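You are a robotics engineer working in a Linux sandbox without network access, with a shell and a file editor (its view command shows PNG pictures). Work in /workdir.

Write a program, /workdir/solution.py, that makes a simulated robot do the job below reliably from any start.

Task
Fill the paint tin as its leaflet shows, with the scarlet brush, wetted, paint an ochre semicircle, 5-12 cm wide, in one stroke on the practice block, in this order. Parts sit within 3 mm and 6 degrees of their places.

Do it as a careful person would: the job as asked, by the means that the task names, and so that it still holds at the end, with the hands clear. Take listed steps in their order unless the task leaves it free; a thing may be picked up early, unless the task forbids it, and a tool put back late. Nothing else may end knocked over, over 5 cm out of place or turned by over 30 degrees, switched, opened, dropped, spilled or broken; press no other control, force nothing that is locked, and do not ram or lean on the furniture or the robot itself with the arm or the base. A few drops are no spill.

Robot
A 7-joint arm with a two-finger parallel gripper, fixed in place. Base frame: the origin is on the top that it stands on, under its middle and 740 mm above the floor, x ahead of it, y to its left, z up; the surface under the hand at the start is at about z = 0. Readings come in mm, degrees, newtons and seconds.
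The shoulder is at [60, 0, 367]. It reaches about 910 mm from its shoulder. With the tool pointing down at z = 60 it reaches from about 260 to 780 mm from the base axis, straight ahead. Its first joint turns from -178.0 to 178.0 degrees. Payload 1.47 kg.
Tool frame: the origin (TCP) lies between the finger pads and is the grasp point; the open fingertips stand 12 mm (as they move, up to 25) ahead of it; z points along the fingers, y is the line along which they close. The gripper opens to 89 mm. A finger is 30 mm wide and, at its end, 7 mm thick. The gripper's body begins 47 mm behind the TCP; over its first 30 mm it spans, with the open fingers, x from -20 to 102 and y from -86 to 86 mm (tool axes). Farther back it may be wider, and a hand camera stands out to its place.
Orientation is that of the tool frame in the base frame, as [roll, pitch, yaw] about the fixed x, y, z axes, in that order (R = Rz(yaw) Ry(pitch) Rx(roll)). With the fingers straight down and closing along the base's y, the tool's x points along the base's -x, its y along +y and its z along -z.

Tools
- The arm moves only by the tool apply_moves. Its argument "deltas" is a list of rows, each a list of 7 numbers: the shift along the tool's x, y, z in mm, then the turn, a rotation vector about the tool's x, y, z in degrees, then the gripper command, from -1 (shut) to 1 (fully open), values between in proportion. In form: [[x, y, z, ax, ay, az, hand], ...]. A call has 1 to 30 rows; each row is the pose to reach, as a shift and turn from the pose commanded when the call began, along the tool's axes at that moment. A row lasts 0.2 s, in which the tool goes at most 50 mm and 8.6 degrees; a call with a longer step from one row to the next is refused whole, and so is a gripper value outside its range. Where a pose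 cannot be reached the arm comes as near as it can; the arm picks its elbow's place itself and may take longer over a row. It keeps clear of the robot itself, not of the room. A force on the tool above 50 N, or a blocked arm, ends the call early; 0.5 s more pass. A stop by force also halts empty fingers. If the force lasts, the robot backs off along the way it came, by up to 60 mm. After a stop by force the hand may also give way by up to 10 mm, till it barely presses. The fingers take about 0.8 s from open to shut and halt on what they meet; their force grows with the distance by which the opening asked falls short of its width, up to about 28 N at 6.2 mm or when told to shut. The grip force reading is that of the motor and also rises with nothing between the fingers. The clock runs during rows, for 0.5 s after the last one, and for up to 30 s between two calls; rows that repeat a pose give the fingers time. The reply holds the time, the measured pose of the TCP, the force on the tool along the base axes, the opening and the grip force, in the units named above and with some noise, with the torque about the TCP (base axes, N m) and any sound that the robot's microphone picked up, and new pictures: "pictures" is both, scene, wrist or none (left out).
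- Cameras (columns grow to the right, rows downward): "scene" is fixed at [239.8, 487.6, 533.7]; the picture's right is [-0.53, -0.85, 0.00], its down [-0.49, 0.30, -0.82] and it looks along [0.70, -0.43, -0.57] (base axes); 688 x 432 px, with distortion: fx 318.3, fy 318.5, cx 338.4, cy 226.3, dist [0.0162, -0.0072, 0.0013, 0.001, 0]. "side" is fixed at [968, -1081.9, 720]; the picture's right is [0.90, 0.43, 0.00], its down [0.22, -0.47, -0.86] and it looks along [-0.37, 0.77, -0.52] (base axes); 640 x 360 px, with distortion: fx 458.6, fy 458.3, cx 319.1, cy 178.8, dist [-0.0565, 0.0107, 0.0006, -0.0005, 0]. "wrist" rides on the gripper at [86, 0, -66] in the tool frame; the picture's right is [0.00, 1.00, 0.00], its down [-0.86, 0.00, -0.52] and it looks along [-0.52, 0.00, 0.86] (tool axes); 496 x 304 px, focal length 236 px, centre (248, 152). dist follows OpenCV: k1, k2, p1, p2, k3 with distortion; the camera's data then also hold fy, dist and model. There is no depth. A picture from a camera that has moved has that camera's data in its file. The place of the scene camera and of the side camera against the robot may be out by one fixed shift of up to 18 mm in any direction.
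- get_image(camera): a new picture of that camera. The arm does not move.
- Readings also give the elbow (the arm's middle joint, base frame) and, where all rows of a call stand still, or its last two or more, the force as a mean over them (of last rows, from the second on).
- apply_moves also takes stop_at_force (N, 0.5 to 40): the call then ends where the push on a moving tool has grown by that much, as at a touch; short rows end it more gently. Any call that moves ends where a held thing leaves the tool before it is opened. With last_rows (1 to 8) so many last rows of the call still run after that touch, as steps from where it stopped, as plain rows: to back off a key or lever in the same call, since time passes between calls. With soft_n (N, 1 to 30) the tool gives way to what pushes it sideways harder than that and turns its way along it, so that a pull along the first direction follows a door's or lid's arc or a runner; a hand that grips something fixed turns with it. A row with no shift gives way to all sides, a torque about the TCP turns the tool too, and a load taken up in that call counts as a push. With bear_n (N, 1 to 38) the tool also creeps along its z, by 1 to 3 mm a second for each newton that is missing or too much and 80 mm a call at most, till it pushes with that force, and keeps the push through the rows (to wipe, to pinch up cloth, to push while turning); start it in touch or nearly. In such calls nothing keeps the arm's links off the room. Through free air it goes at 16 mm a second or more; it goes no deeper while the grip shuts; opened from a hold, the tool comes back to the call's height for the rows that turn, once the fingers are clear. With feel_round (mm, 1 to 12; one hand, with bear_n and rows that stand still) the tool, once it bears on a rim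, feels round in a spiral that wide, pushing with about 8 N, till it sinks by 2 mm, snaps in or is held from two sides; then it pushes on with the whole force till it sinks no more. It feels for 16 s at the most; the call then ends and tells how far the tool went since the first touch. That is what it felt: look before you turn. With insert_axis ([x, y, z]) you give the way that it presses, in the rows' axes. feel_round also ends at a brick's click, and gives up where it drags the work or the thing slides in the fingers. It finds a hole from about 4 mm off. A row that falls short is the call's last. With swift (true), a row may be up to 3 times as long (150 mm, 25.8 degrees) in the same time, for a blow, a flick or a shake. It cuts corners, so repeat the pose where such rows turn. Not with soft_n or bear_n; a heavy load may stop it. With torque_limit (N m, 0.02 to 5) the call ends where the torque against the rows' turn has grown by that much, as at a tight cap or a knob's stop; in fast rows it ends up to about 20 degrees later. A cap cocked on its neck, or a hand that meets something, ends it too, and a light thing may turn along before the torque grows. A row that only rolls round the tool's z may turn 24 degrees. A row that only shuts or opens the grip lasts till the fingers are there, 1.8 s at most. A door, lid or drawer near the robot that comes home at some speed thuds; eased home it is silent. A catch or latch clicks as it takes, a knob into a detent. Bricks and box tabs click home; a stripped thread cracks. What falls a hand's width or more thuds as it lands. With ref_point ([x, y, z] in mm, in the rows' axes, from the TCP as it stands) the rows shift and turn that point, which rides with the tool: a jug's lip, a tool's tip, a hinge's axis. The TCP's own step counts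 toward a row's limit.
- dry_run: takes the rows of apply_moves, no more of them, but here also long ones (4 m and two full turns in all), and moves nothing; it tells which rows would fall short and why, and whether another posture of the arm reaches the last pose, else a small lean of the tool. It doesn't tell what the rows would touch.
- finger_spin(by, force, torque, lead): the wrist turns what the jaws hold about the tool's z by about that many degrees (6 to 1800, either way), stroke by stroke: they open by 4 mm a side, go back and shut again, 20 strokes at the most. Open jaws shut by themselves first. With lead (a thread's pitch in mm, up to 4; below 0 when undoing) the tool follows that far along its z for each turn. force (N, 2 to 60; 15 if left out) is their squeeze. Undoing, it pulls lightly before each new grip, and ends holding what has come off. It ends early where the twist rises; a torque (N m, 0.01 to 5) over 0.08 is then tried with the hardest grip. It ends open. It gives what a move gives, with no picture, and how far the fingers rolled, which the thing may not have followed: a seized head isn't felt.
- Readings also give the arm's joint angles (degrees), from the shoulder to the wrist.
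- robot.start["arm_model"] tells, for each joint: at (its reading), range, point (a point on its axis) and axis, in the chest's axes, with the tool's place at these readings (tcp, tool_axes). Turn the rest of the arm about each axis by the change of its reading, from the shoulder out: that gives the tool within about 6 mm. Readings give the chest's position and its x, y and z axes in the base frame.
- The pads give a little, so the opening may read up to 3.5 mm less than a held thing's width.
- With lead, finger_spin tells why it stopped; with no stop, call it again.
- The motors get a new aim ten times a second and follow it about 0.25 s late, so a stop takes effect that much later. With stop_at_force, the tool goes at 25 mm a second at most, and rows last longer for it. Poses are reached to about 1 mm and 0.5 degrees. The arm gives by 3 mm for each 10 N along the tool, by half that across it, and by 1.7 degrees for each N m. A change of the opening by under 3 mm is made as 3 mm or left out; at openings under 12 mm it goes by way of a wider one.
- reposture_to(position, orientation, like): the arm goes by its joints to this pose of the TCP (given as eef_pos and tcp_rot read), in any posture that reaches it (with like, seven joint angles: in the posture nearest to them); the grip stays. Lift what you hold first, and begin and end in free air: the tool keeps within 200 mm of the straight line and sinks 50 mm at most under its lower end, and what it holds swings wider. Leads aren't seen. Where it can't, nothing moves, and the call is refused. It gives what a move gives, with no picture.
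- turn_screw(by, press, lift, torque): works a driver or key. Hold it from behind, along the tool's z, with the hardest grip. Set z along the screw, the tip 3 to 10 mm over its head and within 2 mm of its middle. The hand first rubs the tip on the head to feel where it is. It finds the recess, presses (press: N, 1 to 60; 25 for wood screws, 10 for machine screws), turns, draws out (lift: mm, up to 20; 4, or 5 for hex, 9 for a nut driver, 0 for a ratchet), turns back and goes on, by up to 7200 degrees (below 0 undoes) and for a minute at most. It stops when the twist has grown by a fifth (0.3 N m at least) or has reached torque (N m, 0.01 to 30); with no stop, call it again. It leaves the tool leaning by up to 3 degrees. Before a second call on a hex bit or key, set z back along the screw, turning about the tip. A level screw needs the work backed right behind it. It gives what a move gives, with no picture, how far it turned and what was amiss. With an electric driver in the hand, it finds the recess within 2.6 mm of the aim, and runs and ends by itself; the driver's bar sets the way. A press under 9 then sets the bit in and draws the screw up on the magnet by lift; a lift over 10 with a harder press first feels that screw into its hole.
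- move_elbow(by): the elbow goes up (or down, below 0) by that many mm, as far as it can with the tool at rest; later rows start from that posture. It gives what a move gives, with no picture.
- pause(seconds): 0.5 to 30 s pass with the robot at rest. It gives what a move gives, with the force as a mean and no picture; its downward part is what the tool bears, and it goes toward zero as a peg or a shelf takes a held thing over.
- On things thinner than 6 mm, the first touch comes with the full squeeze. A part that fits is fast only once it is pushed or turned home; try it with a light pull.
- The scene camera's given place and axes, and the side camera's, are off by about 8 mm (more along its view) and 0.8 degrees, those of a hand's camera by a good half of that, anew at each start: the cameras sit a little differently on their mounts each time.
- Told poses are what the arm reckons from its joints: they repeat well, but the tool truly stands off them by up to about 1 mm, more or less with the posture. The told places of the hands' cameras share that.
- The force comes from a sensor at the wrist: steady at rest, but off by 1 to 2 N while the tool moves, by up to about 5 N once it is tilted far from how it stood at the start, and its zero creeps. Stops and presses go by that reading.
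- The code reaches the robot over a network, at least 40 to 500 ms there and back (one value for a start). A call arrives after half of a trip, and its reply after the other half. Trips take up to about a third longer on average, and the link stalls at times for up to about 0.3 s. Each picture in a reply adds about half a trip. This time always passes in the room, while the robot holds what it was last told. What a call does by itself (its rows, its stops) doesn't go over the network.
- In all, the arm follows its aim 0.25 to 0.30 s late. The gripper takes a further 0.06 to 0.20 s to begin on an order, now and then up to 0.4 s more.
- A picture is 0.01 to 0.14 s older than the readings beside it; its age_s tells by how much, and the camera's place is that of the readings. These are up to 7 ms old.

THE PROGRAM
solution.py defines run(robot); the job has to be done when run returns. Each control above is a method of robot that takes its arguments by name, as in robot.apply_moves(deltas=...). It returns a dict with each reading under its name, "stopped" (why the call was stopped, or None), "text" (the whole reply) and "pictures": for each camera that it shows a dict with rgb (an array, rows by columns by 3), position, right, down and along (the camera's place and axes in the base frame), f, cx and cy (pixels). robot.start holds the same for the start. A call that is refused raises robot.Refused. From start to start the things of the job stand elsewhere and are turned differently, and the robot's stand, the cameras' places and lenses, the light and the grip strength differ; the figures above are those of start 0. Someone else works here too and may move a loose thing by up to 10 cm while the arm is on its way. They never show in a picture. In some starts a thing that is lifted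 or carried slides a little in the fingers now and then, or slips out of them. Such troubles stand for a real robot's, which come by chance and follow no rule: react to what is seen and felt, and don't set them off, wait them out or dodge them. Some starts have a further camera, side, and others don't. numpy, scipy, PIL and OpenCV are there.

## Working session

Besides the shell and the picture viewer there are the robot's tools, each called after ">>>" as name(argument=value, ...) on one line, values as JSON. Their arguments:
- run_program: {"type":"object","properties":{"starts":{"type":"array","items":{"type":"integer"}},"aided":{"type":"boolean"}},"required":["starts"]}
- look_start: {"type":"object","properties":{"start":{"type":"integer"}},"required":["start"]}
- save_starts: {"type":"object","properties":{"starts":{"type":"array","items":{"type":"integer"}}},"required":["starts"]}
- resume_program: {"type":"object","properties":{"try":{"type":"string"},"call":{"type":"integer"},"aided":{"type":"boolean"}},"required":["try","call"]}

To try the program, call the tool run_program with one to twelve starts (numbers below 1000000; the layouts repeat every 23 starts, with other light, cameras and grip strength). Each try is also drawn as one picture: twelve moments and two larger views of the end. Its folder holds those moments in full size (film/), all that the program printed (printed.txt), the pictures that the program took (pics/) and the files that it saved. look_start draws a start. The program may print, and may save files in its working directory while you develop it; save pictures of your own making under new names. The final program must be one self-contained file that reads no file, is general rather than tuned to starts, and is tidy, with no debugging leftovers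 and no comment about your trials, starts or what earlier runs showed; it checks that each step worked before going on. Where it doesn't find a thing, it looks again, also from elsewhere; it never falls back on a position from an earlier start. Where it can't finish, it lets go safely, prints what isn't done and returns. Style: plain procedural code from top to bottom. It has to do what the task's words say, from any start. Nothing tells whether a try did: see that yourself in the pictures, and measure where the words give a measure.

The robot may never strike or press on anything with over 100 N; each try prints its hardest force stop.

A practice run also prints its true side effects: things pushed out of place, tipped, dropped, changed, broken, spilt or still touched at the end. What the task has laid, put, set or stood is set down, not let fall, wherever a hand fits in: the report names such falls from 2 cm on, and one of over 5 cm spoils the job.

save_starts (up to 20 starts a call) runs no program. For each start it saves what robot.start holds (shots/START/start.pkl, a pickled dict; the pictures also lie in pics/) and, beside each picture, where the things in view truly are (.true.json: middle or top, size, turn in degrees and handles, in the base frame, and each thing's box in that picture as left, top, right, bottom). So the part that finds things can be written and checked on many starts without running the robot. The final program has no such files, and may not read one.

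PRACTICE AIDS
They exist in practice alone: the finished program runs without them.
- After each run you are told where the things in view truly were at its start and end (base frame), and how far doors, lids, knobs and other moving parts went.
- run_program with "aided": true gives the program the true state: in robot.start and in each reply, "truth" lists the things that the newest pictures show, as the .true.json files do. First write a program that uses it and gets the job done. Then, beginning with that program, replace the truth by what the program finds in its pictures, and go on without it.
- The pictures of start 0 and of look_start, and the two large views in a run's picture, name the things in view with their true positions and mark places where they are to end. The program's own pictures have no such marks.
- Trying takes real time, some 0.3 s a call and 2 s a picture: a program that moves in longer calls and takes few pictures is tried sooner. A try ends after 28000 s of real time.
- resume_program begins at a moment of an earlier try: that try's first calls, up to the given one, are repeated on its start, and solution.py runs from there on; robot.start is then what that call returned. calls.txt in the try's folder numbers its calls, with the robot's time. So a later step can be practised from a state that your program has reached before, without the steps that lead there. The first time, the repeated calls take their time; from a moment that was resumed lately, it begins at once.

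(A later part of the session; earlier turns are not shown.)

```bash
cd /workdir && cat dev/p/h_paint.py dev/p/y_main.py
```

```text
# ---------------------------------------------------------------- painting
#
# A hold on the brush is (side, tilt, aside, ahead): side 0 has the camera towards the handle's end and
# 180 towards the tip, and tilt is the tool's tilt at which the brush lies level. Under a push of a few
# newtons the brush pivots between the pads, about a point that lies aside of the TCP towards its tip,
# and ahead. So the tip is kept on a surface by rolling the hand steadily about that point, by the "feed".

def brush_tool(hold, tip, yaw, slope, feed=0.0):
    """The tool's pose with the brush's tip at a point and its handle rising at a slope towards yaw."""
    side, tilt, aside, ahead = hold
    sign = -1 if side else 1
    R = hand_down(yaw + side, tilt + (slope + feed) * sign)
    return tip + about_z(yaw) @ about_y(-slope) @ [BRUSH_GRIP - aside, 0, 0] + R @ [aside * sign, 0, -ahead], R


def pivoted(hold, feed):
    side, tilt, *pivot = hold
    return side, tilt + feed * (-1 if side else 1), *pivot


def brush_balls(hold):
    along = np.arange(0, 201, 12.5)
    return np.c_[to_local(brush_tool(hold, np.zeros(3), 0, 0), np.outer(along, [1, 0, 0])), np.minimum(along / 3, 5)]


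def keep_brush(hold):
    S["hold"], S["load"] = hold, brush_balls(hold)


def lying_brush_tool(hold, pose, level):
    return brush_tool(hold, to_base(pose, [-100, 0, level]), heading(pose[1][:, 0]), 0)


def steepening_feed(hold):
    """The feed that brings the brush as near the fingers' direction as it can be pressed; the camera limits this."""
    side, tilt = hold[:2]
    return tilt - 45 if side else -tilt - 24


def steepening_path(hold, yaw, slope):
    """Each path is a list of (tip, slope, feed). This one presses the handle's end on a free place."""
    tip = S["free place"] + 2.5 * UP - about_z(yaw) @ about_y(-slope) @ [200, 0, 0]
    return [(tip, slope, feed) for feed in np.linspace(0, steepening_feed(hold) - 1.5, 16)]


def dipping_path(hold, yaw, slope):
    return [(S["cup"][0] - about_z(yaw) @ [11, 0, 0] + UP * 30, slope, 0)]


def rubbing_path(hold, yaw, slope):
    return [(to_base(well_pose(OCHRE), [0, 5 * np.sin(k * np.pi / 4), PAN[2]]), slope, feed)
            for k, feed in enumerate(np.linspace(2, RUB_FEED + 1, 73))]


def chatter(path, yaw):
    """How apt the tip is to hop, as it does where a steep brush is pushed along."""
    return max(-(b[0] - a[0]) @ about_z(yaw)[:, 0] / (np.linalg.norm(b[0] - a[0]) + 0.1) * np.tan(np.radians(a[1]))
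               for a, b in zip(path, path[1:] + path[-1:]))


def stroke_path(hold, yaw, slope):
    """The semicircle, a little away from the arm if that is near, gone round in the smoothest way."""
    centre, R = S["block"]
    R = R @ about_z(180 * (R[:, 0] @ S["tin"][1][:, 0] < 0))
    outward = ((centre - S["shoulder"]) * [1, 1, 0]) @ R
    shift = np.clip(unit(outward) * np.clip(380 - np.linalg.norm(outward), 0, 36), -22, 22)
    angles = np.linspace(0, np.pi, 10)
    figure = np.r_[np.c_[-np.cos(angles), np.sin(angles), 0 * angles], grid_points((0.33, -0.33, -1), (0,), (0,))]
    paths = []
    for mirror, order in itertools.product((1, -1), (1, -1)):
        tips = shift + FIGURE_RADIUS * (figure[::order] * [mirror, 1, 1] - [0, 0.5, 0])
        run = np.r_[0, np.cumsum(np.linalg.norm(np.diff(tips, axis=0), axis=1))]
        tips = to_base((centre + UP * PAPER_TOP, R), tips)
        landing = [(tips[0], slope, feed) for feed in (-6, -3, 0)]
        paths.append(landing + [(tip, slope + (LAST_SLOPE - slope) * part, 3 + (STROKE_FEED - 3) * part)
                                for tip, part in zip(tips, run / run[-1])])
    return min(paths, key=lambda path: chatter(path, yaw))


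# For each stage: its path, the slopes that suit it, and the height from which the brush comes down.
STAGES = {"steepen": (steepening_path, (-25, -21), HOVER), "dip": (dipping_path, (50, 45, 55), CUP_TOP + 20),
          "rub": (rubbing_path, (40, 35), HOVER), "stroke": (stroke_path, (27, 31, 35, 39), HOVER)}


def plan_stage(name, hold):
    """The direction and slope of the brush in which the arm best does a stage, or None."""
    path_for, slopes, top = STAGES[name]
    load, plans = brush_balls(hold), []
    for slope, yaw in itertools.product(slopes, range(0, 360, 20)):
        path = path_for(hold, yaw, slope)
        poses = [brush_tool(hold, tip, yaw, *rest) for tip, *rest in path]
        checked = poses[::len(poses) // 8 + 1] + [poses[-1], (poses[-1][0] + 30 * UP, poses[-1][1])]
        raised = load[to_base(poses[0], load[:, :3])[:, 2] > top + 20]
        room = min(hand_room(*pose, 10, ("clutter",), raised) for pose in checked)
        reach = plan_reach(*poses[0], 10, (), load, top) if room > 3 else None
        end = reach and follow_poses(reach["hover"], checked, 10, ("clutter",), room=1)
        if within_limits(end, 8) and within_limits(reach["hover"], 8):
            cost = awkwardness(reach["hover"]) + awkwardness(end) + 3 * abs(slopes[0] - slope) + 2 * max(0, 20 - room)
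            cost += 80 * chatter(path, yaw) * (name == "stroke")
            plans.append({**reach, "yaw": yaw, "slope": slope, "poses": poses, "cost": cost})
    return min(plans, key=lambda plan: plan["cost"] + 0.5 * effort(plan["hover"]), default=None)


def brush_grips(level):
    """The ways to take the brush, each as deep in the fingers as the floor under it allows."""
    floor, plans = max(levels_near(S["brush"][0], 20)), []
    for side, tilt in itertools.product((180, 0), (0, 10, 19, 22, 26, 31)):
        grip = side, -tilt if side else tilt, 15 - tilt / 6
        p, R = lying_brush_tool((*grip, tip_ahead(10)), S["brush"], level)
        depth = min(12, (p[2] - lowest(R, 10) - floor - 1.5) / -R[2, 2])
        hold = *grip, tip_ahead(10) - depth
        reach = plan_reach(*lying_brush_tool(hold, S["brush"], level), 30, ("brush",), brush_balls(hold))
        if depth > 1 and reach is not None:
            plans.append({**reach, "hold": hold, "cost": 2 * awkwardness(reach["hover"]) + 3 * (12 - depth)})
    return plans


def painting_grips():
    """The grips in which all stages can be done once the brush is steepened in the fingers."""
    plans = []
    for plan in brush_grips(BRUSH_LEVEL):
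        stages = [plan_stage(name, pivoted(plan["hold"], steepening_feed(plan["hold"]) + feed))
                  for name, feed in (("dip", 0), ("rub", 0), ("stroke", RUB_FEED))]
        if all(stages):
            cost = plan["cost"] + sum(stage["cost"] for stage in stages) + 100 * (plan["hold"][0] == 0)
            plans.append({**plan, "cost": cost})
    return plans


def brush_level():
    """The height of the brush's middle: on its rests, or on whatever it lies on."""
    x, y, _ = to_local(S["brush home"], S["brush"][0])
    if abs(x) < 30 and abs(y) < 5 and S["brush"][1][:, 0] @ S["brush home"][1][:, 0] > 0.99:
        return BRUSH_LEVEL
    return max(levels_near(S["brush"][0], 5)) + 5


def take_brush(plans):
    if not plans:
        raise Trouble("no way to hold the brush")
    plan = min(plans, key=lambda option: option["cost"])
    score, pose = refine_thing("brush", [hover_over(plan)], S["brush"], brush_level())
    if score < 0.35 or abs(to_local(S["brush"], pose[0])[1]) > 4:
        raise Trouble("the brush is no longer as it was")
    drop_box("brush")
    take(plan, 9.7)
    S["held"] = "brush"
    keep_brush(plan["hold"])


def go_to_stage(name):
    plan = plan_stage(name, S["hold"])
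    carry_to(plan)
    return plan


def steepen_brush():
    """Pivot the brush in the fingers, so that its tip points more nearly the way that they do."""
    for S["free place"] in free_places(60)[:24:2]:
        if plan_stage("steepen", S["hold"]) is not None:
            break
    poses = go_to_stage("steepen")["poses"]
    if move_to(*poses[0], 8, stop_at_force=8) or run_rows(poses, stop_at_force=15):
        raise Trouble("the brush did not pivot")
    keep_brush(pivoted(S["hold"], steepening_feed(S["hold"])))
    withdraw()


def wet_brush():
    plan = go_to_stage("dip")
    p, R = plan["tool"]
    move_to(p + plan["lift"], R)
    if move_to(p, R, 5, stop_at_force=4):
        raise Trouble("the brush met something in the cup")
    command("pause", seconds=1.5)
    check_hold()
    withdraw(10)


def lift_brush(feed, level):
    keep_brush(pivoted(S["hold"], feed))
    move_by(UP * (HOVER - level + 3), 8)
    S["way out"] = None


def take_up_paint():
    """Feel for the ochre paint with the tip, and rub on it."""
    find_tin_again()
    plan = go_to_stage("rub")
    yaw, slope = plan["yaw"], plan["slope"]
    path = rubbing_path(S["hold"], yaw, slope)
    high = touch_down(*brush_tool(S["hold"], path[0][0], yaw, slope), 2, 9)
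    if abs(high) > 8:
        raise Trouble("the tip did not meet the paint where it should")
    keep_brush(pivoted(S["hold"], -np.degrees(high / (BRUSH_GRIP - S["hold"][2]) / np.cos(np.radians(slope)))))
    for first in range(0, len(path), 25):
        run_rows([brush_tool(S["hold"], tip, yaw, *rest) for tip, *rest in path[first:first + 25]], stop_at_force=15)
    lift_brush(RUB_FEED, WELL_FLOOR + 2 * PAN[2])


def make_stroke():
    """The whole figure in one slow call, from above the paper to above it again."""
    find_again("block", 230)
    poses = go_to_stage("stroke")["poses"]
    stopped = run_rows(poses + [(poses[-1][0] + 8 * UP, poses[-1][1])], stop_at_force=20)
    lift_brush(STROKE_FEED - 1, PAPER_TOP)
    if stopped:
        raise Trouble("the stroke was cut short")


def return_brush():
    """Lay the brush on its rests. Where the hand cannot tilt enough, the rests press it level."""
    side, level_at, *pivot = S["hold"]
    for tilt in level_at + np.array(sorted(range(-45, 46, 3), key=abs)):
        reach = plan_reach(*lying_brush_tool((side, tilt, *pivot), S["brush home"], BRUSH_LEVEL), 26, (), S["load"])
        if reach is not None and hand_room(*reach["tool"], 10, ("clutter",)) > 1:
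            carry_to(reach)
            touch_down(*reach["tool"], 4 if tilt == level_at else 11, 1.5)
            let_go(26)
            return set_thing("brush", S["brush home"])
    raise Trouble("the brush's rests cannot be reached")


def put_brush_away():
    """See that the brush lies on its rests, and put it there if it does not."""
    find_again("brush", 200)
    if brush_level() == BRUSH_LEVEL:
        return True
    take_brush(brush_grips(brush_level()))
    return_brush()
    return False


def semicircle_shows():
    """Whether a closed line of paint, of the width asked for, shows on the block."""
    set_opening(89)
    rgb, visible = seen_at(find_again("block", 230), level_grid(S["block"], 4 - BLOCK, BLOCK - 4, PAPER_TOP, 1))
    line = visible & (warmth(rgb) > np.percentile(warmth(rgb)[visible], 30) + 0.06)
    enclosed = binary_fill_holes(line | ~visible) & ~line & visible
    return enclosed.sum() > 400 and 50 < np.count_nonzero(line.sum(axis=0) > 3) < 120


def paint():
    """One try at the semicircle: True once it shows on the block."""
    if semicircle_shows():
        return True
    find_again("cup", 190)
    if not put_brush_away():
        return False
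    take_brush(painting_grips())
    steepen_brush()
    wet_brush()
    take_up_paint()
    make_stroke()
    return_brush()
    return semicircle_shows()

# ---------------------------------------------------------------- the job

def begin(robot):
    S.clear()
    S.update({"robot": robot, "now": robot.start, "grip": 1.0, "load": None, "held": None, "way out": None,
              "boxes": {}, "packed": {}, "hands": {}, "mount": np.zeros(6), "edges": pan_edges(),
              "seated": set(), "pans": [], "failed grips": [], "numbers": itertools.count(),
              "chance": np.random.default_rng(0)})
    learn_arm(robot.start)
    stand_obstacles()


def get_bearings():
    """Find the tin, settle the camera's mounting on it, and go over the bench round it."""
    set_tin(find_tin())
    room_obstacles()
    set_tin(calibrate(S["tin"]))
    room_obstacles()
    S["survey"] = views = survey(300)
    S["white"] = white_balance(views)
    find_mat(views)
    for name in THINGS:
        frame = S["tin"][0] * [1, 1, 0], S["tin"][1]
        pose = locate_thing(name, views, frame, 450) or locate_thing(name, survey(240), frame, 450)
        if pose is None:
            raise Trouble(f"the {name} was not found")
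        set_thing(name, pose)
    for name in RESTS:
        note_rests(name)
    S["tube level"], S["brush home"] = TUBE_LEVEL, S["brush"]
    keep_above(CLUTTER_TOP)
    examine_spots(loose_spots(views), lambda: len(S["pans"]) == len(NAMES))
    return True


def stand_clear():
    withdraw()
    for height in (150, 80, 40):
        p, R = tool_pose()
        q = follow_poses(joints(), [(p + UP * height * t, R) for t in (0.3, 0.6, 1)], opening(), ("clutter",))
        if q is not None:
            move_by(UP * height)
            return


def run(robot):
    begin(robot)
    steps = [("finding the things", get_bearings, 2)]
    steps += [(f"the {name} pan", fill_well, 16, i) for i, name in enumerate(NAMES)]
    steps += [("the tube", stow_tube, 8), ("the semicircle", paint, 6), ("putting the brush back", put_brush_away, 4)]
    for done, (_, *step) in enumerate(steps):
        if not keep_trying(*step):
            print("Not done: " + ", ".join(name for name, *_ in steps[done:]))
            break
    else:
        print("The tin is filled and the semicircle is painted.")
    try:
        if S["held"] is not None:
            recover()
        stand_clear()
    except Trouble as trouble:
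        print(f"The hand could not be moved clear: {trouble}")
```

```bash
cd /workdir && cat dev/p/c_cam.py
```

```text
# ---------------------------------------------------------------- cameras

def make_view(picture):
    axes = Rotation.from_matrix(np.c_[picture["right"], picture["down"], picture["along"]]).as_matrix()
    rgb = np.asarray(picture["rgb"], np.uint8)
    focal = np.array([picture["f"], picture.get("fy", picture["f"])], float)
    centre = np.array([picture["cx"], picture["cy"]], float) - 0.5
    if picture.get("dist") is not None:
        lens = np.array([[focal[0], 0, centre[0]], [0, focal[1], centre[1]], [0, 0, 1]])
        rgb = cv2.undistort(rgb, lens, np.array(picture["dist"], float))
    told = np.array(picture["position"], float), axes
    return {"rgb": rgb.astype(np.float32), "told": told, "pose": told, "focal": focal, "centre": centre,
            "hidden": np.zeros(rgb.shape[:2], np.uint8)}


def mounted(told, mount):
    return to_base(told, mount[:3]), told[1] @ turn(mount[3:], 1)


def hand_view(picture, tool, gap):
    """A wrist picture with the camera's true place, and a mask of what the fingers and their load hide."""
    view = make_view(picture)
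    view["pose"] = mounted(view["told"], S["mount"])
    tip, half = tip_ahead(gap), gap / 2
    parts = [grid_points((-15, 15), (half, half + 7), (tip, tip - 16)),
             grid_points((-15, 15), (half, half + 13), (tip - 16, tip - 45)),
             np.r_[grid_points((-18, 18), (half - 1, half + 18), (tip - 37, tip - 60)),
                   grid_points((-10, 10), (half * 0.72 + 56,), (tip - 70,))]]
    if S["load"] is not None:
        parts.append(np.concatenate([ball[:3] + (ball[3] + 2) * grid_points(*[(-1, 1)] * 3) for ball in S["load"]]))
    for part, side in itertools.product(parts, (1, -1)):
        outline = project(view, to_base(tool, part * [1, side, 1]))
        cv2.fillConvexPoly(view["hidden"], cv2.convexHull(np.round(outline).astype(np.int32)), 1)
    reach = 5 if S["mount"].any() else 29
    view["hidden"] = cv2.dilate(view["hidden"], np.ones((reach, reach), np.uint8))
    return view


def look():
    reply = command("apply_moves", deltas=[[0, 0, 0, 0, 0, 0, S["grip"]]], pictures="wrist")
    return {**hand_view(reply["pictures"]["wrist"], tool_pose(), opening()), "posture": joints()}


def project(view, points, pose=None):
    local = to_local(pose or view["pose"], points)
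    return local[..., :2] / np.maximum(local[..., 2:], 1.0) * view["focal"] + view["centre"]


def sight_line(view, pixel):
    flat = (np.asarray(pixel, float) - view["centre"]) / view["focal"]
    return np.concatenate([flat, np.ones_like(flat[..., :1])], axis=-1) @ view["pose"][1].T


def on_level(view, pixel, z):
    origin, line = view["pose"][0], sight_line(view, pixel)
    return origin + line * (z - origin[2]) / line[..., 2:]


def sample(image, pixels, outside=0):
    """An image's values at pixel positions (an array of any shape whose last axis is column, row)."""
    flat = pixels.reshape(-1, 2).astype(np.float32)
    count = len(flat)
    flat = np.r_[flat, np.zeros((-count % 1024, 2), np.float32)].reshape(-1, 1024, 2)
    values = cv2.remap(image, flat, None, cv2.INTER_LINEAR, borderValue=(outside,) * 4)
    return values.reshape(-1, *image.shape[2:])[:count].reshape(pixels.shape[:-1] + image.shape[2:])


def seen_at(view, points):
    """The colours at points in space, and where they are in the picture and not hidden."""
    pixels = project(view, points)
    return sample(view["rgb"], pixels), sample(view["hidden"] * np.float32(1), pixels, 1) < 0.01


def level_grid(frame, low, high, z, pitch):
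    x, y = np.meshgrid(np.arange(low[0], high[0] + 1e-6, pitch), np.arange(low[1], high[1] + 1e-6, pitch))
    return to_base(frame, np.dstack([x, y, np.full_like(x, z)]))


def look_posture(target, distance, slant=None, aside=0.0):
    """A posture that has the target in the clear part of the picture, seen along about the given direction."""
    slant = -UP if slant is None else unit(slant)
    outward = heading(target - S["shoulder"])
    options = []
    for yaw, tilt in itertools.product(range(-180, 180, 20), (-30, -15, 0, 15, 30, 45, 60)):
        R = hand_down(outward + yaw, tilt)
        line = R @ CAMERA_AXES @ unit([0, -0.08 + aside, 1])
        off = np.degrees(np.arccos(np.clip(line @ slant, -1, 1)))
        options.append((off + 0.15 * abs(tilt), target - distance * line - R @ CAMERA_AT, R))
    best = (np.inf, None)
    for cost, p, R in sorted(options, key=lambda option: option[0]):
        if cost > best[0] - 3:
            break
        q = posture_for(p, R, opening(), load=S["load"], room=12)
        if q is not None and not stand_hides(p + R @ CAMERA_AT, target):
            best = min(best, (cost + 0.35 * effort(q), q), key=lambda option: option[0])
    return best[1]


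def stand_hides(eye, points, margin=8.0):
    """Where the robot's own stand lies between the eye and the points."""
    hidden = np.zeros(np.shape(points)[:-1], bool)
    for name in ("stand", "foot", "column"):
        centre, _, half, _ = S["boxes"][name]
        ends = np.array([centre + side * (half + margin) - points for side in (-1, 1)]) / (eye - points + 1e-9)
        hidden |= np.maximum(ends.min(axis=0).max(axis=-1), 0) < np.minimum(ends.max(axis=0).min(axis=-1), 1)
    return hidden


def look_at(target, distance, slant=None, aside=0.0):
    for farther in (0, 40, 90, 160):
        q = look_posture(np.asarray(target, float), distance + farther, slant, aside)
        if q is not None:
            travel(q)
            return look()
    raise Trouble("no place to look from")


def contrasts(rgb):
    red, green, blue = rgb[..., 0], rgb[..., 1], rgb[..., 2]
    return np.stack([(red + green + blue) / 3, red - green, 0.8 * ((red + green) / 2 - blue)], axis=-1)


def from_above(views, points):
    """The colours at level points, each from the picture that shows it most steeply, and where any does."""
    rgb, nearest = np.zeros(points.shape, np.float32), np.full(points.shape[:-1], np.inf)
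    for view in views:
        colour, visible = seen_at(view, points)
        aside = np.linalg.norm((points - view["pose"][0])[..., :2], axis=-1)
        better = visible & (aside < nearest) & ~stand_hides(view["pose"][0], points, 2)
        rgb[better], nearest[better] = colour[better], aside[better]
    return rgb, np.isfinite(nearest)


def filled(rgb, known):
    """The picture with each unknown spot in the colour of the nearest known one."""
    rows, columns = distance_transform_edt(~known, return_distances=False, return_indices=True)
    return np.where(known[..., None], rgb, cv2.blur(rgb[rows, columns], (15, 15)))


def best_matches(views, draw, radius, z, frame, reach, pitch, yaws, count=1, skip=None):
    """Where a flat drawing fits the pictures best: a list of (score, pose), best first.

    draw(x, y) gives the drawing's colours at points of its own frame, with NaN outside it.
    """
    radius, reach = np.ceil(np.array([radius, reach]) / pitch) * pitch
    x, y = np.meshgrid(*[np.arange(-radius, radius + pitch / 2, pitch)] * 2)
    points = level_grid(frame, (-reach - radius,) * 2, (reach + radius,) * 2, z, pitch)
    rgb, visible = from_above(views, points)
    if skip is not None:
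        visible &= ~skip(points)
    if not visible.any():
        return [(0.0, frame)]
    rgb = filled(rgb, visible)
    image = contrasts(rgb).astype(np.float32)
    scores = []
    for yaw in yaws:
        c, s = np.cos(np.radians(yaw)), np.sin(np.radians(yaw))
        drawing = contrasts(draw(c * x + s * y, c * y - s * x))
        inside = np.isfinite(drawing[..., 0]).astype(np.float32)
        drawing = np.nan_to_num(drawing - np.nanmean(drawing, axis=(0, 1))).astype(np.float32)
        sums = [cv2.matchTemplate(image[..., k], inside, cv2.TM_CCORR) for k in range(3)]
        spread = cv2.matchTemplate((image ** 2).sum(axis=2), inside, cv2.TM_CCORR)
        spread = np.maximum(spread - sum(v ** 2 for v in sums) / inside.sum(), 0) + 150 * inside.sum()
        scores.append(cv2.matchTemplate(image, drawing, cv2.TM_CCORR) / np.sqrt(spread * (drawing ** 2).sum()))
    scores, found = np.array(scores), []
    for _ in range(count):
        k, row, column = np.unravel_index(scores.argmax(), scores.shape)
        place = to_base(frame, [column * pitch - reach, row * pitch - reach, 0]) * [1, 1, 0]
        found.append((float(scores[k, row, column]), (place, frame[1] @ about_z(yaws[k]))))
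        near = int(80 / pitch)
        scores[:, max(0, row - near):row + near, max(0, column - near):column + near] = -1
    return found


def painted(x, layers):
    """A drawing made of (where, colour) layers, the last on top."""
    rgb = np.full(x.shape + (3,), np.nan)
    for where, colour in layers:
        rgb[where] = colour
    return rgb


def within(x, y, centre, half):
    return (np.abs(x - centre[0]) < half[0]) & (np.abs(y - centre[1]) < half[1])


def find_edges(view, points, normals, reach, strength=12.0):
    """Search across each point for the step from bright to dark: (found, pixel, normal in the picture)."""
    steps = np.arange(-reach - 1.5, reach + 1.51, 0.15)
    lines = points[:, None] + normals[:, None] * steps[:, None]
    rgb, visible = seen_at(view, lines)
    fall = -gaussian_filter1d(rgb.mean(axis=2), 3, axis=1, order=1) / 0.15
    fall[:, :8] = fall[:, -8:] = 0
    pixel = project(view, lines[np.arange(len(points)), fall.argmax(axis=1)])
    along = project(view, points + np.cross(normals, UP)) - project(view, points)
    across = np.c_[-along[:, 1], along[:, 0]] / np.linalg.norm(along, axis=1, keepdims=True)
    return visible.all(axis=1) & (fall.max(axis=1) > strength), pixel, across


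def rectangle_outline(half, z, count=22):
    points, normals = [], []
    for axis, side in itertools.product((0, 1), (-1, 1)):
        for t in np.linspace(-0.9, 0.9, count):
            normal = np.eye(3)[axis] * side
            points.append(normal * half[axis] + np.eye(3)[1 - axis] * half[1 - axis] * t + UP * z)
            normals.append(normal)
    return np.array(points), np.array(normals)


# ---------------------------------------------------------------- the tin

def draw_tin(x, y):
    """The open tin from above, about the middle of its hinge, with the pans that are in it."""
    patches = [((0, 62), (94, 136), MAT_GREY), ((0, 62), (82, 125), (35, 38, 50)), ((0, 0), TRAY, (235, 235, 232)),
               ((0, 124), (75, 56), (215, 215, 205)), (GROOVE, (52, 6), (175, 175, 172))]
    for i in range(12):
        patches += [(SWATCHES[i], (9, 16), COLOURS[i]), (WELLS[i], (9, 14), COLOURS[i] if i in S["seated"] else 190)]
    return painted(x, [(within(x, y + 62, centre, half), colour) for centre, half, colour in patches])


def match_tin(view, frame, reach, pitch, yaws, count=1):
    found = best_matches([view], draw_tin, 160, 18, frame, reach, pitch, yaws, count)
    return [(score, (to_base(pose, [0, -62, 0]), pose[1])) for score, pose in found]


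def tin_marks(view, tin, reach):
    """The tray's edges and the middles of the lid's colour patches, as found in a picture."""
    points, normals = rectangle_outline(TRAY, TRAY_TOP)
    found, pixel, across = find_edges(view, to_base(tin, points), normals @ tin[1].T, reach)
    marks = [(points[found], pixel[found], across[found])]
    for swatch in SWATCHES[:WHITE]:
        patch = level_grid(tin, swatch[:2] - [11.5, 19], swatch[:2] + [11.5, 19], CHART_TOP, 0.5)
        rgb, visible = seen_at(view, patch)
        pale = rgb.min(axis=2)
        high, low = np.percentile(pale, (92, 55))
        if visible.all() and high - low > 25:
            weight = np.clip(2 * (high - pale) / (high - low) - 0.5, 0, 1)[..., None]
            middle = project(view, (patch * weight).sum(axis=(0, 1)) / weight.sum())
            marks.append(([swatch] * 2, [middle] * 2, 1.5 * np.eye(2)))
    return [np.concatenate(column) for column in zip(*marks)]


def mark_errors(view, marks, pose, camera=None):
    points, pixel, across = marks
    return ((project(view, to_base(pose, points), camera) - pixel) * across).sum(axis=1)


def fit_flat(view, pose, find_marks, reaches, height_play):
    """Refine a level pose on one picture: (pose, marks), or None where too little of it fits."""
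    x = np.array([*pose[0][:2], heading(pose[1][:, 0]), 0.0])
    for reach in reaches:
        marks = find_marks(view, flat_pose(*x), reach)
        if len(marks[0]) < 20:
            return None
        fit = least_squares(lambda v: np.r_[mark_errors(view, marks, flat_pose(*v)), v[3] / height_play],
                            x, loss="cauchy", f_scale=max(0.5, reach / 5))
        x = fit.x
    good = np.abs(mark_errors(view, marks, flat_pose(*x))) < 1.2
    grip_on_pose = np.linalg.eigvalsh(fit.jac[:, :3].T @ fit.jac[:, :3])[0]
    if good.sum() < 20 or good.mean() < 0.7 or grip_on_pose < 2:
        return None
    return flat_pose(*x), [column[good] for column in marks]


def tin_in_view(view, guess, reach=40, yaws=range(-12, 13, 4)):
    hinge = to_base(guess, [0, 62, 0]) * [1, 1, 0], guess[1]
    for score, pose in match_tin(view, hinge, reach, 2.5, list(yaws)):
        if score > 0.45:
            return fit_flat(view, pose, tin_marks, (7, 4, 2, 2), 0.5 if S["mount"].any() else 20)
    return None


def set_tin(pose):
    S["tin"] = pose
    box_between("tin", flat_pose(*pose[0][:2], heading(pose[1][:, 0])), [-81, -62, 0], [81, 188, TRAY_TOP], 0.3)
    for i in S["seated"]:
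        add_box(f"well {i}", (to_base(pose, [*WELLS[i], WELL_FLOOR + PAN[2]]), pose[1]), PAN, 0.3)


def guess_tin(views):
    """Likely places of the tin from pictures taken far off, best first."""
    found = []
    for view in views:
        found += match_tin(view, flat_pose(150, 100, 0), 750, 6, list(range(0, 360, 8)), 2)
    found = [(score, pose) for score, pose in found if 200 < np.linalg.norm(pose[0]) < 850]
    support = [sum(s for s, other in found if np.linalg.norm(other[0] - pose[0]) < 50) + score
               for score, pose in found if score > 0.4]
    poses = [pose for score, pose in found if score > 0.4]
    return [poses[k] for k in np.argsort(support)[::-1]]


def find_tin():
    """Look for the tin with the hand's camera, first where the start's pictures suggest."""
    pictures = S["robot"].start["pictures"]
    views = [hand_view(p, tool_pose(), opening()) if name == "wrist" else make_view(p)
             for name, p in pictures.items()]
    bearing = heading(tool_pose()[0] - S["shoulder"])
    bearings = [heading(pose[0] - S["shoulder"]) for pose in guess_tin(views)[:2]]
    for bearing in bearings + [bearing + k for k in (0, 45, -45, 90, -90)]:
        p = S["shoulder"] * [1, 1, 0] + about_z(bearing) @ [370, 0, 300]
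        q = posture_for(p, hand_down(bearing, 35), opening())
        if q is None:
            continue
        travel(q)
        view = look()
        for guess in guess_tin([view]):
            fit = tin_in_view(view, guess)
            if fit is not None:
                return fit[0]
    raise Trouble("the paint tin was not found")


def calibrate(tin):
    """Work out how the hand's camera sits on its mount, from pictures of the tin from all round."""
    shots = []
    for yaw, tilt, distance, aside in ((0, 0, 230, 0.45), (0, 0, 230, 0), (180, 0, 230, -0.45), (180, 0, 230, 0),
                                       (-90, 25, 280, 0.5), (-90, 25, 280, -0.5), (90, 25, 220, 0), (-90, -5, 190, 0),
                                       (45, 25, 250, 0), (135, 25, 250, 0), (-30, 25, 230, 0), (-150, 25, 230, 0)):
        R = hand_down(heading(tin[1][:, 0]) + yaw, tilt)
        p = to_base(tin, [0, 40, 18]) - R @ (CAMERA_AT + distance * CAMERA_AXES @ unit([aside, -0.1, 1]))
        q = posture_for(p, R, opening(), room=15)
        if q is not None and len(shots) < 8:
            shots.append(q)
    views = []
    for q in sorted(shots, key=lambda q: q[6]):
        travel(q)
        views.append(look())
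    return fit_mount(views, tin)


def fit_mount(views, tin):
    def errors(x):
        seen = [mark_errors(view, marks, flat_pose(*x[6:]), mounted(view["told"], x[:6])) for view, marks in fits]
        return np.concatenate(seen + [x[:3] / 10, x[3:6], x[9:] * 2])

    fits = [(view, fit[1]) for view in views for fit in [tin_in_view(view, tin)] if fit is not None]
    if len(fits) < 4:
        raise Trouble("too few clear pictures of the tin")
    x = np.array([0] * 6 + [*tin[0][:2], heading(tin[1][:, 0]), 0])
    for _ in range(3):
        x = least_squares(errors, x, loss="cauchy", f_scale=0.5).x
        fits = [(view, tin_marks({**view, "pose": mounted(view["told"], x[:6])}, flat_pose(*x[6:]), 2))
                for view in views]
    if np.median(np.abs(errors(x))) > 0.5:
        raise Trouble("the pictures of the tin do not agree")
    S["mount"] = x[:6]
    return flat_pose(*x[6:])


def find_tin_again():
    for slant in (None, S["tin"][1] @ [0, 0.5, -1]):
        view = look_at(to_base(S["tin"], [0, 50, TRAY_TOP]), 300, slant)
        fit = tin_in_view(view, S["tin"], 130, range(-44, 45, 4))
        if fit is not None:
            return set_tin(fit[0])
    return set_tin(find_tin())


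def check_tin(view):
    """Measure the tin anew on a close picture; if it is not where it was, find it again and say so."""
    fit = fit_flat(view, S["tin"], tin_marks, (4, 2, 2), 0.5)
    if fit is None or np.linalg.norm(fit[0][0] - S["tin"][0]) > 5:
        find_tin_again()
        return False
    set_tin(fit[0])
    return True
```

```bash
cd /workdir && cat dev/p/d_survey.py dev/p/e_pan.py
```

```text
# ---------------------------------------------------------------- the bench

def bench_grid(z, pitch):
    return level_grid(S["tin"], BENCH_LOW, BENCH_HIGH, z, pitch)


def clear_sight(view, points):
    """Where a picture shows the points, steeply enough from above."""
    line = points - view["pose"][0]
    steep = np.linalg.norm(line[..., :2], axis=-1) < -1.15 * line[..., 2]
    return seen_at(view, points)[1] & steep & ~stand_hides(view["pose"][0], points, 2)


def survey(height, slant=None):
    """Pictures from above that together show the bench within the arm's reach."""
    cells = bench_grid(10, 10)
    wanted = (np.linalg.norm(cells - S["shoulder"] * [1, 1, 0], axis=2) < 900) & ~stand_hides(cells + 900 * UP, cells, 15)
    views = []
    for _ in range(16):
        density = cv2.GaussianBlur(wanted.astype(np.float32), (0, 0), 6, borderType=cv2.BORDER_CONSTANT) * wanted
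        if density.max() < 0.05:
            break
        target = cells.reshape(-1, 3)[density.argmax()]
        wanted &= np.linalg.norm(cells - target, axis=2) > 40
        try:
            views.append(look_at(target, height, slant))
        except Trouble:
            continue
        wanted &= cv2.erode(clear_sight(views[-1], cells).astype(np.uint8), np.ones((5, 5), np.uint8)) == 0
    return views


def draw_block(x, y):
    """The block's border, leaving out the middle that gets painted."""
    return painted(x, [(within(x, y, (0, 0), BLOCK + 14), MAT_GREY), (within(x, y, (0, 0), BLOCK), 235),
                       (within(x, y, (0, 0), BLOCK - 11), np.nan)])


def draw_cup(x, y):
    off = np.abs(np.hypot(x, y) - CUP_RADIUS + 1.7)
    return painted(x, [(off < 7, (90, 98, 95)), (off < 1.7, (165, 178, 170))])


def draw_tube(x, y):
    return painted(x, [(within(x, y, (0, 0), (58, 5)) | within(x, y, (0, 0), (28, 11)), (90, 98, 95)),
                       (within(x, y, (0, 0), (50.5, 4)), (200, 195, 190)),
                       (within(np.abs(x), y, (BAND + 1, 0), (1.9, 4.5)), (55, 52, 52))])


def draw_brush(x, y):
    """The brush about its middle, with the tip towards -x."""
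    body = np.abs(y) < np.interp(x, [-100, -90, -83, -54, -25, 0, 100], [0.3, 3.3, 2.5, 3.6, 5.1, 5, 2.2], 0, 0)
    return painted(x, [(within(x, y, (0, 0), (107, 7)), (95, 100, 97)), (body, (85, 65, 58)),
                       (body & (x > -83), (185, 183, 178)), (body & (x > -54), (160, 38, 48))])


# For each thing: its drawing, the drawing's radius and height, after what turn it looks the same, the
# least score that counts as found, and the half size of the box that holds it.
THINGS = {"block": (draw_block, 128, PAPER_TOP, 180, 0.7, (*BLOCK, PAPER_TOP / 2)),
          "cup": (draw_cup, 40, CUP_TOP, 1, 0.35, (CUP_RADIUS, CUP_RADIUS, CUP_TOP / 2)),
          "tube": (draw_tube, 60, TUBE_LEVEL, 180, 0.45, (51, 5, 14.5)),
          "brush": (draw_brush, 108, BRUSH_LEVEL, 360, 0.55, (101, 5.5, 16.5))}


def set_thing(name, pose):
    S[name] = pose
    half = THINGS[name][5]
    add_box(name, (pose[0] * [1, 1, 0] + UP * half[2], pose[1]), half, 0.5 if name == "block" else 3)


def note_rests(name):
    places, half = RESTS[name]
    for x in places:
        add_box(f"rest {x}", (to_base(S[name], [x, 0, half[2]]), S[name][1]), half, 0.5)


def refine_thing(name, views, pose, z=None, stages=((8, 1.0, 1.0), (1.5, 0.5, 0.4))):
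    draw, radius, level, period = THINGS[name][:4]
    for reach, pitch, step in stages:
        yaws = step * np.arange(-2, 3) if period > 1 else [0]
        score, pose = best_matches(views, draw, radius, z or level, pose, reach, pitch, yaws)[0]
    return score, pose


def locate_thing(name, views, frame, reach):
    """A thing's pose within reach of a frame's origin, or None."""
    draw, radius, level, period, needed = THINGS[name][:5]
    found = best_matches(views, draw, radius, level, frame, reach, 2.5, np.arange(0, period, 4), 2,
                         lambda points: taken(points, name))
    found = [refine_thing(name, views, pose, stages=[(5, 1.0, 1.0)]) for _, pose in found]
    score, pose = max(found, key=lambda match: match[0])
    return pose if score > needed else None


def find_again(name, distance):
    """Look for a thing where it was, and failing that all over the bench: the picture from close by."""
    for _ in range(2):
        view = look_at(S[name][0] + UP * THINGS[name][2], distance)
        pose = locate_thing(name, [view], S[name], 20)
        if pose is not None:
            set_thing(name, pose)
            return view
        pose = locate_thing(name, survey(300), (S["tin"][0] * [1, 1, 0], S["tin"][1]), 450)
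        if pose is not None:
            set_thing(name, pose)
    raise Trouble(f"the {name} was not found")


def on_tin(points, margin=0.0):
    x, y, _ = np.moveaxis(to_local(S["tin"], points), -1, 0)
    return within(x, y, (0, 63), (82 + margin, 126 + margin))


def on_block(points):
    return np.all(np.abs(to_local(S["block"], points)[..., :2]) < BLOCK, axis=-1)


def white_balance(views):
    """How the camera shows white, from the chart in the lid, as factors near 1."""
    paper = to_base(S["tin"], grid_points(SWATCHES[WHITE, 0] + np.arange(-4, 5, 2),
                                          SWATCHES[WHITE, 1] + np.arange(-10, 11, 2), (CHART_TOP,)))
    whites = [np.median(rgb, axis=0) for view in views for rgb, visible in [seen_at(view, paper)] if visible.all()]
    white = min(whites, key=max, default=np.ones(3))
    return (white / white.mean()).astype(np.float32)


def warmth(rgb):
    rgb = rgb / S["white"]
    return (rgb[..., 0] - rgb[..., 2]) / (rgb.sum(axis=-1) + 30)


def find_mat(views):
    """Measure the mat that the tin lies on, and the leaflet that leans behind it."""
    points = bench_grid(MAT_TOP, 1.5)
    rgb, known = from_above(views, points)
    grey = np.median(warmth(rgb[known & on_tin(points, 25) & ~on_tin(points, 8)]))
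    plain = known & (warmth(rgb) < grey + 0.05) & (rgb[..., 0] < 215) | on_tin(points)
    plain = cv2.morphologyEx(plain.astype(np.uint8), cv2.MORPH_CLOSE, np.ones((3, 3), np.uint8))
    plain = cv2.morphologyEx(plain, cv2.MORPH_OPEN, np.ones((31, 31), np.uint8))
    labels = cv2.connectedComponents(plain)[1]
    spots = to_local(S["tin"], points[labels == np.median(labels[on_tin(points)])])[:, :2]
    centre, _, yaw = cv2.minAreaRect(spots.astype(np.float32))
    yaw = wrap(yaw, 90)
    spots = (spots - centre) @ about_z(yaw)[:2, :2]
    S["mat"] = to_base(S["tin"], [*centre, 0]) * [1, 1, 0], S["tin"][1] @ about_z(yaw)
    S["mat half"] = half = np.abs(spots).max(axis=0) + 0.7
    box_between("mat", S["mat"], [*-half, 0], [*half, MAT_TOP], 0.5)

    points = level_grid(S["mat"], (-half[0], half[1] + 12), (half[0], half[1] + 100), 0, 1.5)
    rgb, known = from_above(views, points)
    wood = np.median(warmth(rgb[:6][known[:6]]))
    paper = (known & (warmth(rgb) < 0.55 * wood)).astype(np.uint8)
    paper = cv2.morphologyEx(cv2.medianBlur(paper, 3), cv2.MORPH_OPEN, np.ones((3, 41), np.uint8))
    rows = np.nonzero(paper.sum(axis=1) > 120)[0]
    if len(rows):
        foot = to_local(S["mat"], points[rows[0]])
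        run = foot[paper[rows[0]:rows[0] + 12].any(axis=0), 0]
        leaflet_box(S["mat"], min(run.min(), run.max() - 430) - 8, max(run.max(), run.min() + 430) + 8, foot[0, 1] - 1)


def leaflet_box(frame, left, right, foot):
    box_between("leaflet", (to_base(frame, [0, foot, 0]), frame[1] @ about_x(-LEAFLET_LEAN)),
                [left, 0, 0], [right, 120, 330], 2)


def room_obstacles():
    """Keep off the leaflet, the wall and its shelf behind the lid, and above the things not yet located."""
    leaflet_box(S["tin"], -280, 280, 255)
    box_between("wall", S["tin"], [-2000, 490, 0], [2000, 600, 2000], 10)
    box_between("shelf", S["tin"], [-2000, 165, 670], [2000, 600, 900], 5)
    keep_above(CUP_TOP + 5)


def keep_above(height):
    box_between("clutter", S["tin"], [-700, -400, 0], [700, 400, height])


def on_mat(point, margin=0.0):
    return bool(np.all(np.abs(to_local(S["mat"], point)[:2]) < S["mat half"] + margin))


def taken(points, but=None):
    """Where the tin and the other things that are known stand."""
    covered = on_tin(points, 4)
    for name, extra in (("block", 3), ("cup", 8), ("tube", 7), ("brush", 9), ("leaflet", 7)):
        if name in S["boxes"] and name != but:
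            centre, axes, half, _ = S["boxes"][name]
            covered |= np.all(np.abs(to_local((centre, axes), points)) < half + [3, extra, 60], axis=-1)
    return covered


def peaks_of(strength, points, least):
    strength = cv2.GaussianBlur(strength, (0, 0), 4.5)
    peaks = (strength == cv2.dilate(strength, np.ones((25, 25), np.uint8))) & (strength > least)
    return list(points[peaks][np.argsort(-strength[peaks])])


def standing_out(rgb):
    """How much each spot differs from its surroundings both along and across, which straight edges do not."""
    changes = []
    for line in (np.ones((1, 41), np.uint8), np.ones((41, 1), np.uint8)):
        ground = [cv2.morphologyEx(cv2.morphologyEx(rgb, first, line), second, line)
                  for first, second in itertools.permutations((cv2.MORPH_OPEN, cv2.MORPH_CLOSE))]
        change = contrasts(rgb - (ground[0] + ground[1]) / 2)
        change[..., 0] *= np.where(change[..., 0] > 0, 1.0, 0.7)
        changes.append(np.linalg.norm(change, axis=2))
    return np.minimum(*changes)


def loose_spots(views):
    """Places where something new of a pan's size stands out from the bench, the clearest first."""
    points = bench_grid(14, 1.5)
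    free = ~taken(points)
    total, weights = np.zeros(free.shape), np.full(free.shape, 1e-6)
    for view in views:
        clear = clear_sight(view, points) & free
        if clear.any():
            weight = clear * np.exp(-(np.linalg.norm((points - view["pose"][0])[..., :2], axis=2) / 130) ** 2)
            total += weight * np.minimum(standing_out(filled(seen_at(view, points)[0], clear)), 70)
            weights += weight
    for pan in S["pans"]:
        total[np.linalg.norm((points - pan["pose"][0])[..., :2], axis=2) < 18] = 0
    return peaks_of(total / weights, points, 14)


def new_spots(before, view):
    """Places where something has come to lie since an earlier picture from the same posture."""
    points = bench_grid(18, 1.5)
    clear = clear_sight(view, points) & clear_sight(before, points)
    for i in S["seated"]:
        clear &= ~within(*np.moveaxis(to_local(S["tin"], points)[..., :2], -1, 0), WELLS[i], PAN + 7)
    now, then = seen_at(view, points)[0], seen_at(before, points)[0]
    change = np.linalg.norm(contrasts(now - np.clip(now, cv2.erode(then, None), cv2.dilate(then, None))), axis=2)
    standing = np.reshape(loose_spots([view]), (-1, 3))
    return [spot for spot in peaks_of(np.minimum(change, 70) * clear, points, 20)
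            if taken(spot, "leaflet") or np.any(np.linalg.norm(standing - spot, axis=1) < 18)]


# ---------------------------------------------------------------- seeing pans

def pan_edges():
    """Short pieces of the edges that show on a pan: (middle, step, normal, other normal, kind, weight).

    A pan's frame has x across, y along and z out of the paint. A piece borders the face with the first
    normal, which lies to the left of its step. The kinds are 0 for the box's own edges, 1 for the
    lettering on the long sides, and 2 for the paint and the stripe of its colour.
    """
    x, y, z = np.eye(3)
    patches = [(z * PAN[2], z, x * PAINT[0], y * PAINT[1], 2, -1.0)]
    for side in (1, -1):
        patches += [(side * z * PAN[2], side * z, x * PAN[0], y * PAN[1], 0, 1.0),
                    (side * y * PAN[1], side * y, x * PAN[0], z * PAN[2], 0, 1.0),
                    (side * x * PAN[0], side * x, y * PAN[1], z * PAN[2], 0, 1.0),
                    (side * x * PAN[0] + z * LETTERING, side * x, y * 9, z * 1.2, 1, -0.35),
                    (side * x * PAN[0] + z * STRIPE, side * x, y * 12.5, z * 1.2, 2, -0.7)]
    pieces = []
    for centre, normal, first, second, kind, weight in patches:
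        for across, along in ((first, second), (second, first)):
            count = int(round(np.linalg.norm(along) / 2.8))
            for side, k in itertools.product((1, -1), range(count)):
                outward = unit(across) * side
                if kind or np.abs(normal).argmax() > np.abs(outward).argmax():
                    pieces.append((centre + side * across + along * ((2 * k + 1) / count - 1),
                                   np.cross(normal, outward) * 2 * np.linalg.norm(along) / count,
                                   normal, outward * (kind == 0), kind, weight))
    return [np.array(column, np.float32) for column in zip(*pieces)]


def slopes(view, blur):
    """How the picture's whiteness changes from pixel to pixel; nothing changes where it is hidden."""
    if blur not in view.setdefault("slopes", {}):
        rgb = view["rgb"] / S["white"]
        white = cv2.GaussianBlur(np.sqrt(np.maximum(1.3 * rgb.min(axis=2) - 0.3 * rgb.max(axis=2), 0) + 15), (0, 0), blur)
        rise = np.dstack(np.gradient(white)[::-1]) * (1 - view["hidden"][..., None]) * (0.9 + 0.9 * blur)
        view["slopes"][blur] = rise.astype(np.float32)
    return view["slopes"][blur]


def pan_scores(views, centres, turns, blur):
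    """For many poses, how well the outline, the lettering and the coloured parts show in the pictures."""
    middle, step, normal, other, kind, weight = S["edges"]
    scores = np.zeros((len(centres), 3), np.float32)
    lit = [np.clip(0.45 + 0.55 * turns[:, 2].astype(np.float32) @ n.T, 0.35, 1) for n in (normal, other)]
    pale_ground = (on_tin(centres) | on_block(centres))[:, None] * np.float32(0.5)
    lit = np.where(kind == 0, lit[0] - pale_ground, weight), lit[1] - pale_ground
    for view in views:
        axes = (view["pose"][1].T @ turns).astype(np.float32)
        x, y, z = np.moveaxis(axes @ middle.T + to_local(view["pose"], centres).astype(np.float32)[..., None], 1, 0)
        dx, dy, dz = np.moveaxis(axes @ step.T, 1, 0)
        u, v = x / z, y / z
        du, dv = dx - u * dz, dy - v * dz
        length = np.hypot(du, dv) + 1e-6
        near, far = (np.clip(-4 * (nx * u + ny * v + nz) - 0.2, 0, 1)
                     for n in (normal, other) for nx, ny, nz in [np.moveaxis(axes @ n.T, 1, 0)])
        rise = sample(slopes(view, blur), np.stack([u, v], axis=-1) * view["focal"] + view["centre"])
        seen = np.tanh((rise[..., 0] * dv - rise[..., 1] * du) / length / EDGE_CONTRAST)
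        expected = near * lit[0] - far * lit[1]
        crease = near * far * np.maximum(0.6 - np.abs(expected), 0)
        evidence = (expected * seen + crease * np.abs(seen) - 0.25 * (np.abs(expected) + crease)) * length
        scores += evidence @ (kind[:, None] == np.arange(3)).astype(np.float32)
    return scores / len(views)


def resting_centres(places, turns):
    """Pan centres for places (x, y, height of the lowest corner)."""
    return places + UP * (np.abs(turns[:, 2]) @ PAN)[:, None]


def search_pan(views, places, turns, play, rounds):
    """Improve many guesses by chance steps, keeping fewer each round: the best (score, pose, parts).

    play is the size of the first steps in x, y and height, and in turn about the base's x, y and z.
    """
    scale = float(np.mean([view["focal"][0] / np.linalg.norm(view["pose"][0] - places[0]) for view in views]))
    families = len(places)
    for kept, children, share in rounds:
        blur = round(max(0.6, 1.3 * scale * share), 1)
        parts = np.concatenate([pan_scores(views, resting_centres(places[k:k + 2000], turns[k:k + 2000]),
                                           turns[k:k + 2000], blur) for k in range(0, len(places), 2000)])
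        scores = (parts[:, 0] + parts[:, 1] + np.maximum(parts[:, 2], 0)).reshape(families, -1)
        best = np.argsort(-scores.max(axis=1))[:kept]
        best = best * scores.shape[1] + scores[best].argmax(axis=1)
        result = float(scores.max()), (resting_centres(places[best], turns[best])[0], turns[best[0]]), parts[best[0]]
        steps = S["chance"].normal(size=(len(best), children, 6)) * play * share
        steps[:, 0] = 0
        places = (places[best, None] + steps[..., :3]).reshape(-1, 3)
        turns = Rotation.from_rotvec(steps[..., 3:].reshape(-1, 3), degrees=True).as_matrix() @ np.repeat(
            turns[best], children, axis=0)
        families = len(best)
    return result


def flat_pan(views, place, reach, levels):
    """The best fit of a pan that lies flat with its paint up."""
    spread = np.arange(-reach, reach + 0.1, 1.6)
    guesses = grid_points(spread, spread, levels, np.arange(0, 180, 10))
    turns = Rotation.from_euler("z", guesses[:, 3:], degrees=True).as_matrix()
    return search_pan(views, guesses[:, :3] + place * [1, 1, 0], turns, np.array([1, 1, 0, 0, 0, 5]),
                      [(30, 20, 1), (10, 30, 0.5), (4, 40, 0.25), (2, 40, 0.12), (1, 1, 0.1)])


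def any_pan(views, place, reach, levels):
    """The best fit of a pan that lies or leans in any way."""
    chance, count = S["chance"], 14000
    roll = chance.choice([0, 90, 180], count, p=[0.6, 0.25, 0.15])
    pitch = 90 * (chance.random(count) < 0.04)
    lean = chance.uniform(12, 48, count) * (chance.random(count) < np.where(roll == 0, 0.9, 0.4))
    towards, yaw = chance.uniform(0, 360, (2, count))
    turns = (Rotation.from_euler("ZXZ", np.c_[towards, lean, yaw], degrees=True)
             * Rotation.from_euler("XY", np.c_[pitch, roll], degrees=True)).as_matrix()
    places = np.c_[place[:2] + chance.normal(size=(count, 2)) * reach / 2, chance.choice(levels, count)]
    return search_pan(views, places, turns, np.array([1.1, 1.1, 0.8, 6, 6, 5]),
                      [(250, 14, 1), (120, 16, 0.9), (50, 24, 0.7), (20, 40, 0.5), (10, 60, 0.35), (5, 80, 0.25),
                       (2, 120, 0.15), (1, 150, 0.1), (1, 1, 0.1)])


def tilt_of(pose):
    return float(np.degrees(np.arccos(np.clip(pose[1][2, 2], -1, 1))))


def paint_colour(views, pose):
    """The paint's colour in the pictures that show it, or None."""
    spots = to_base(pose, grid_points(np.linspace(-5, 5, 4), np.linspace(-10, 10, 6), (PAN[2],)))
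    colours = [np.median(rgb, axis=0) for view in views for rgb, visible in [seen_at(view, spots)]
               if visible.all() and unit(view["pose"][0] - pose[0]) @ pose[1][:, 2] > 0.35]
    return min(colours, key=min, default=None)
```

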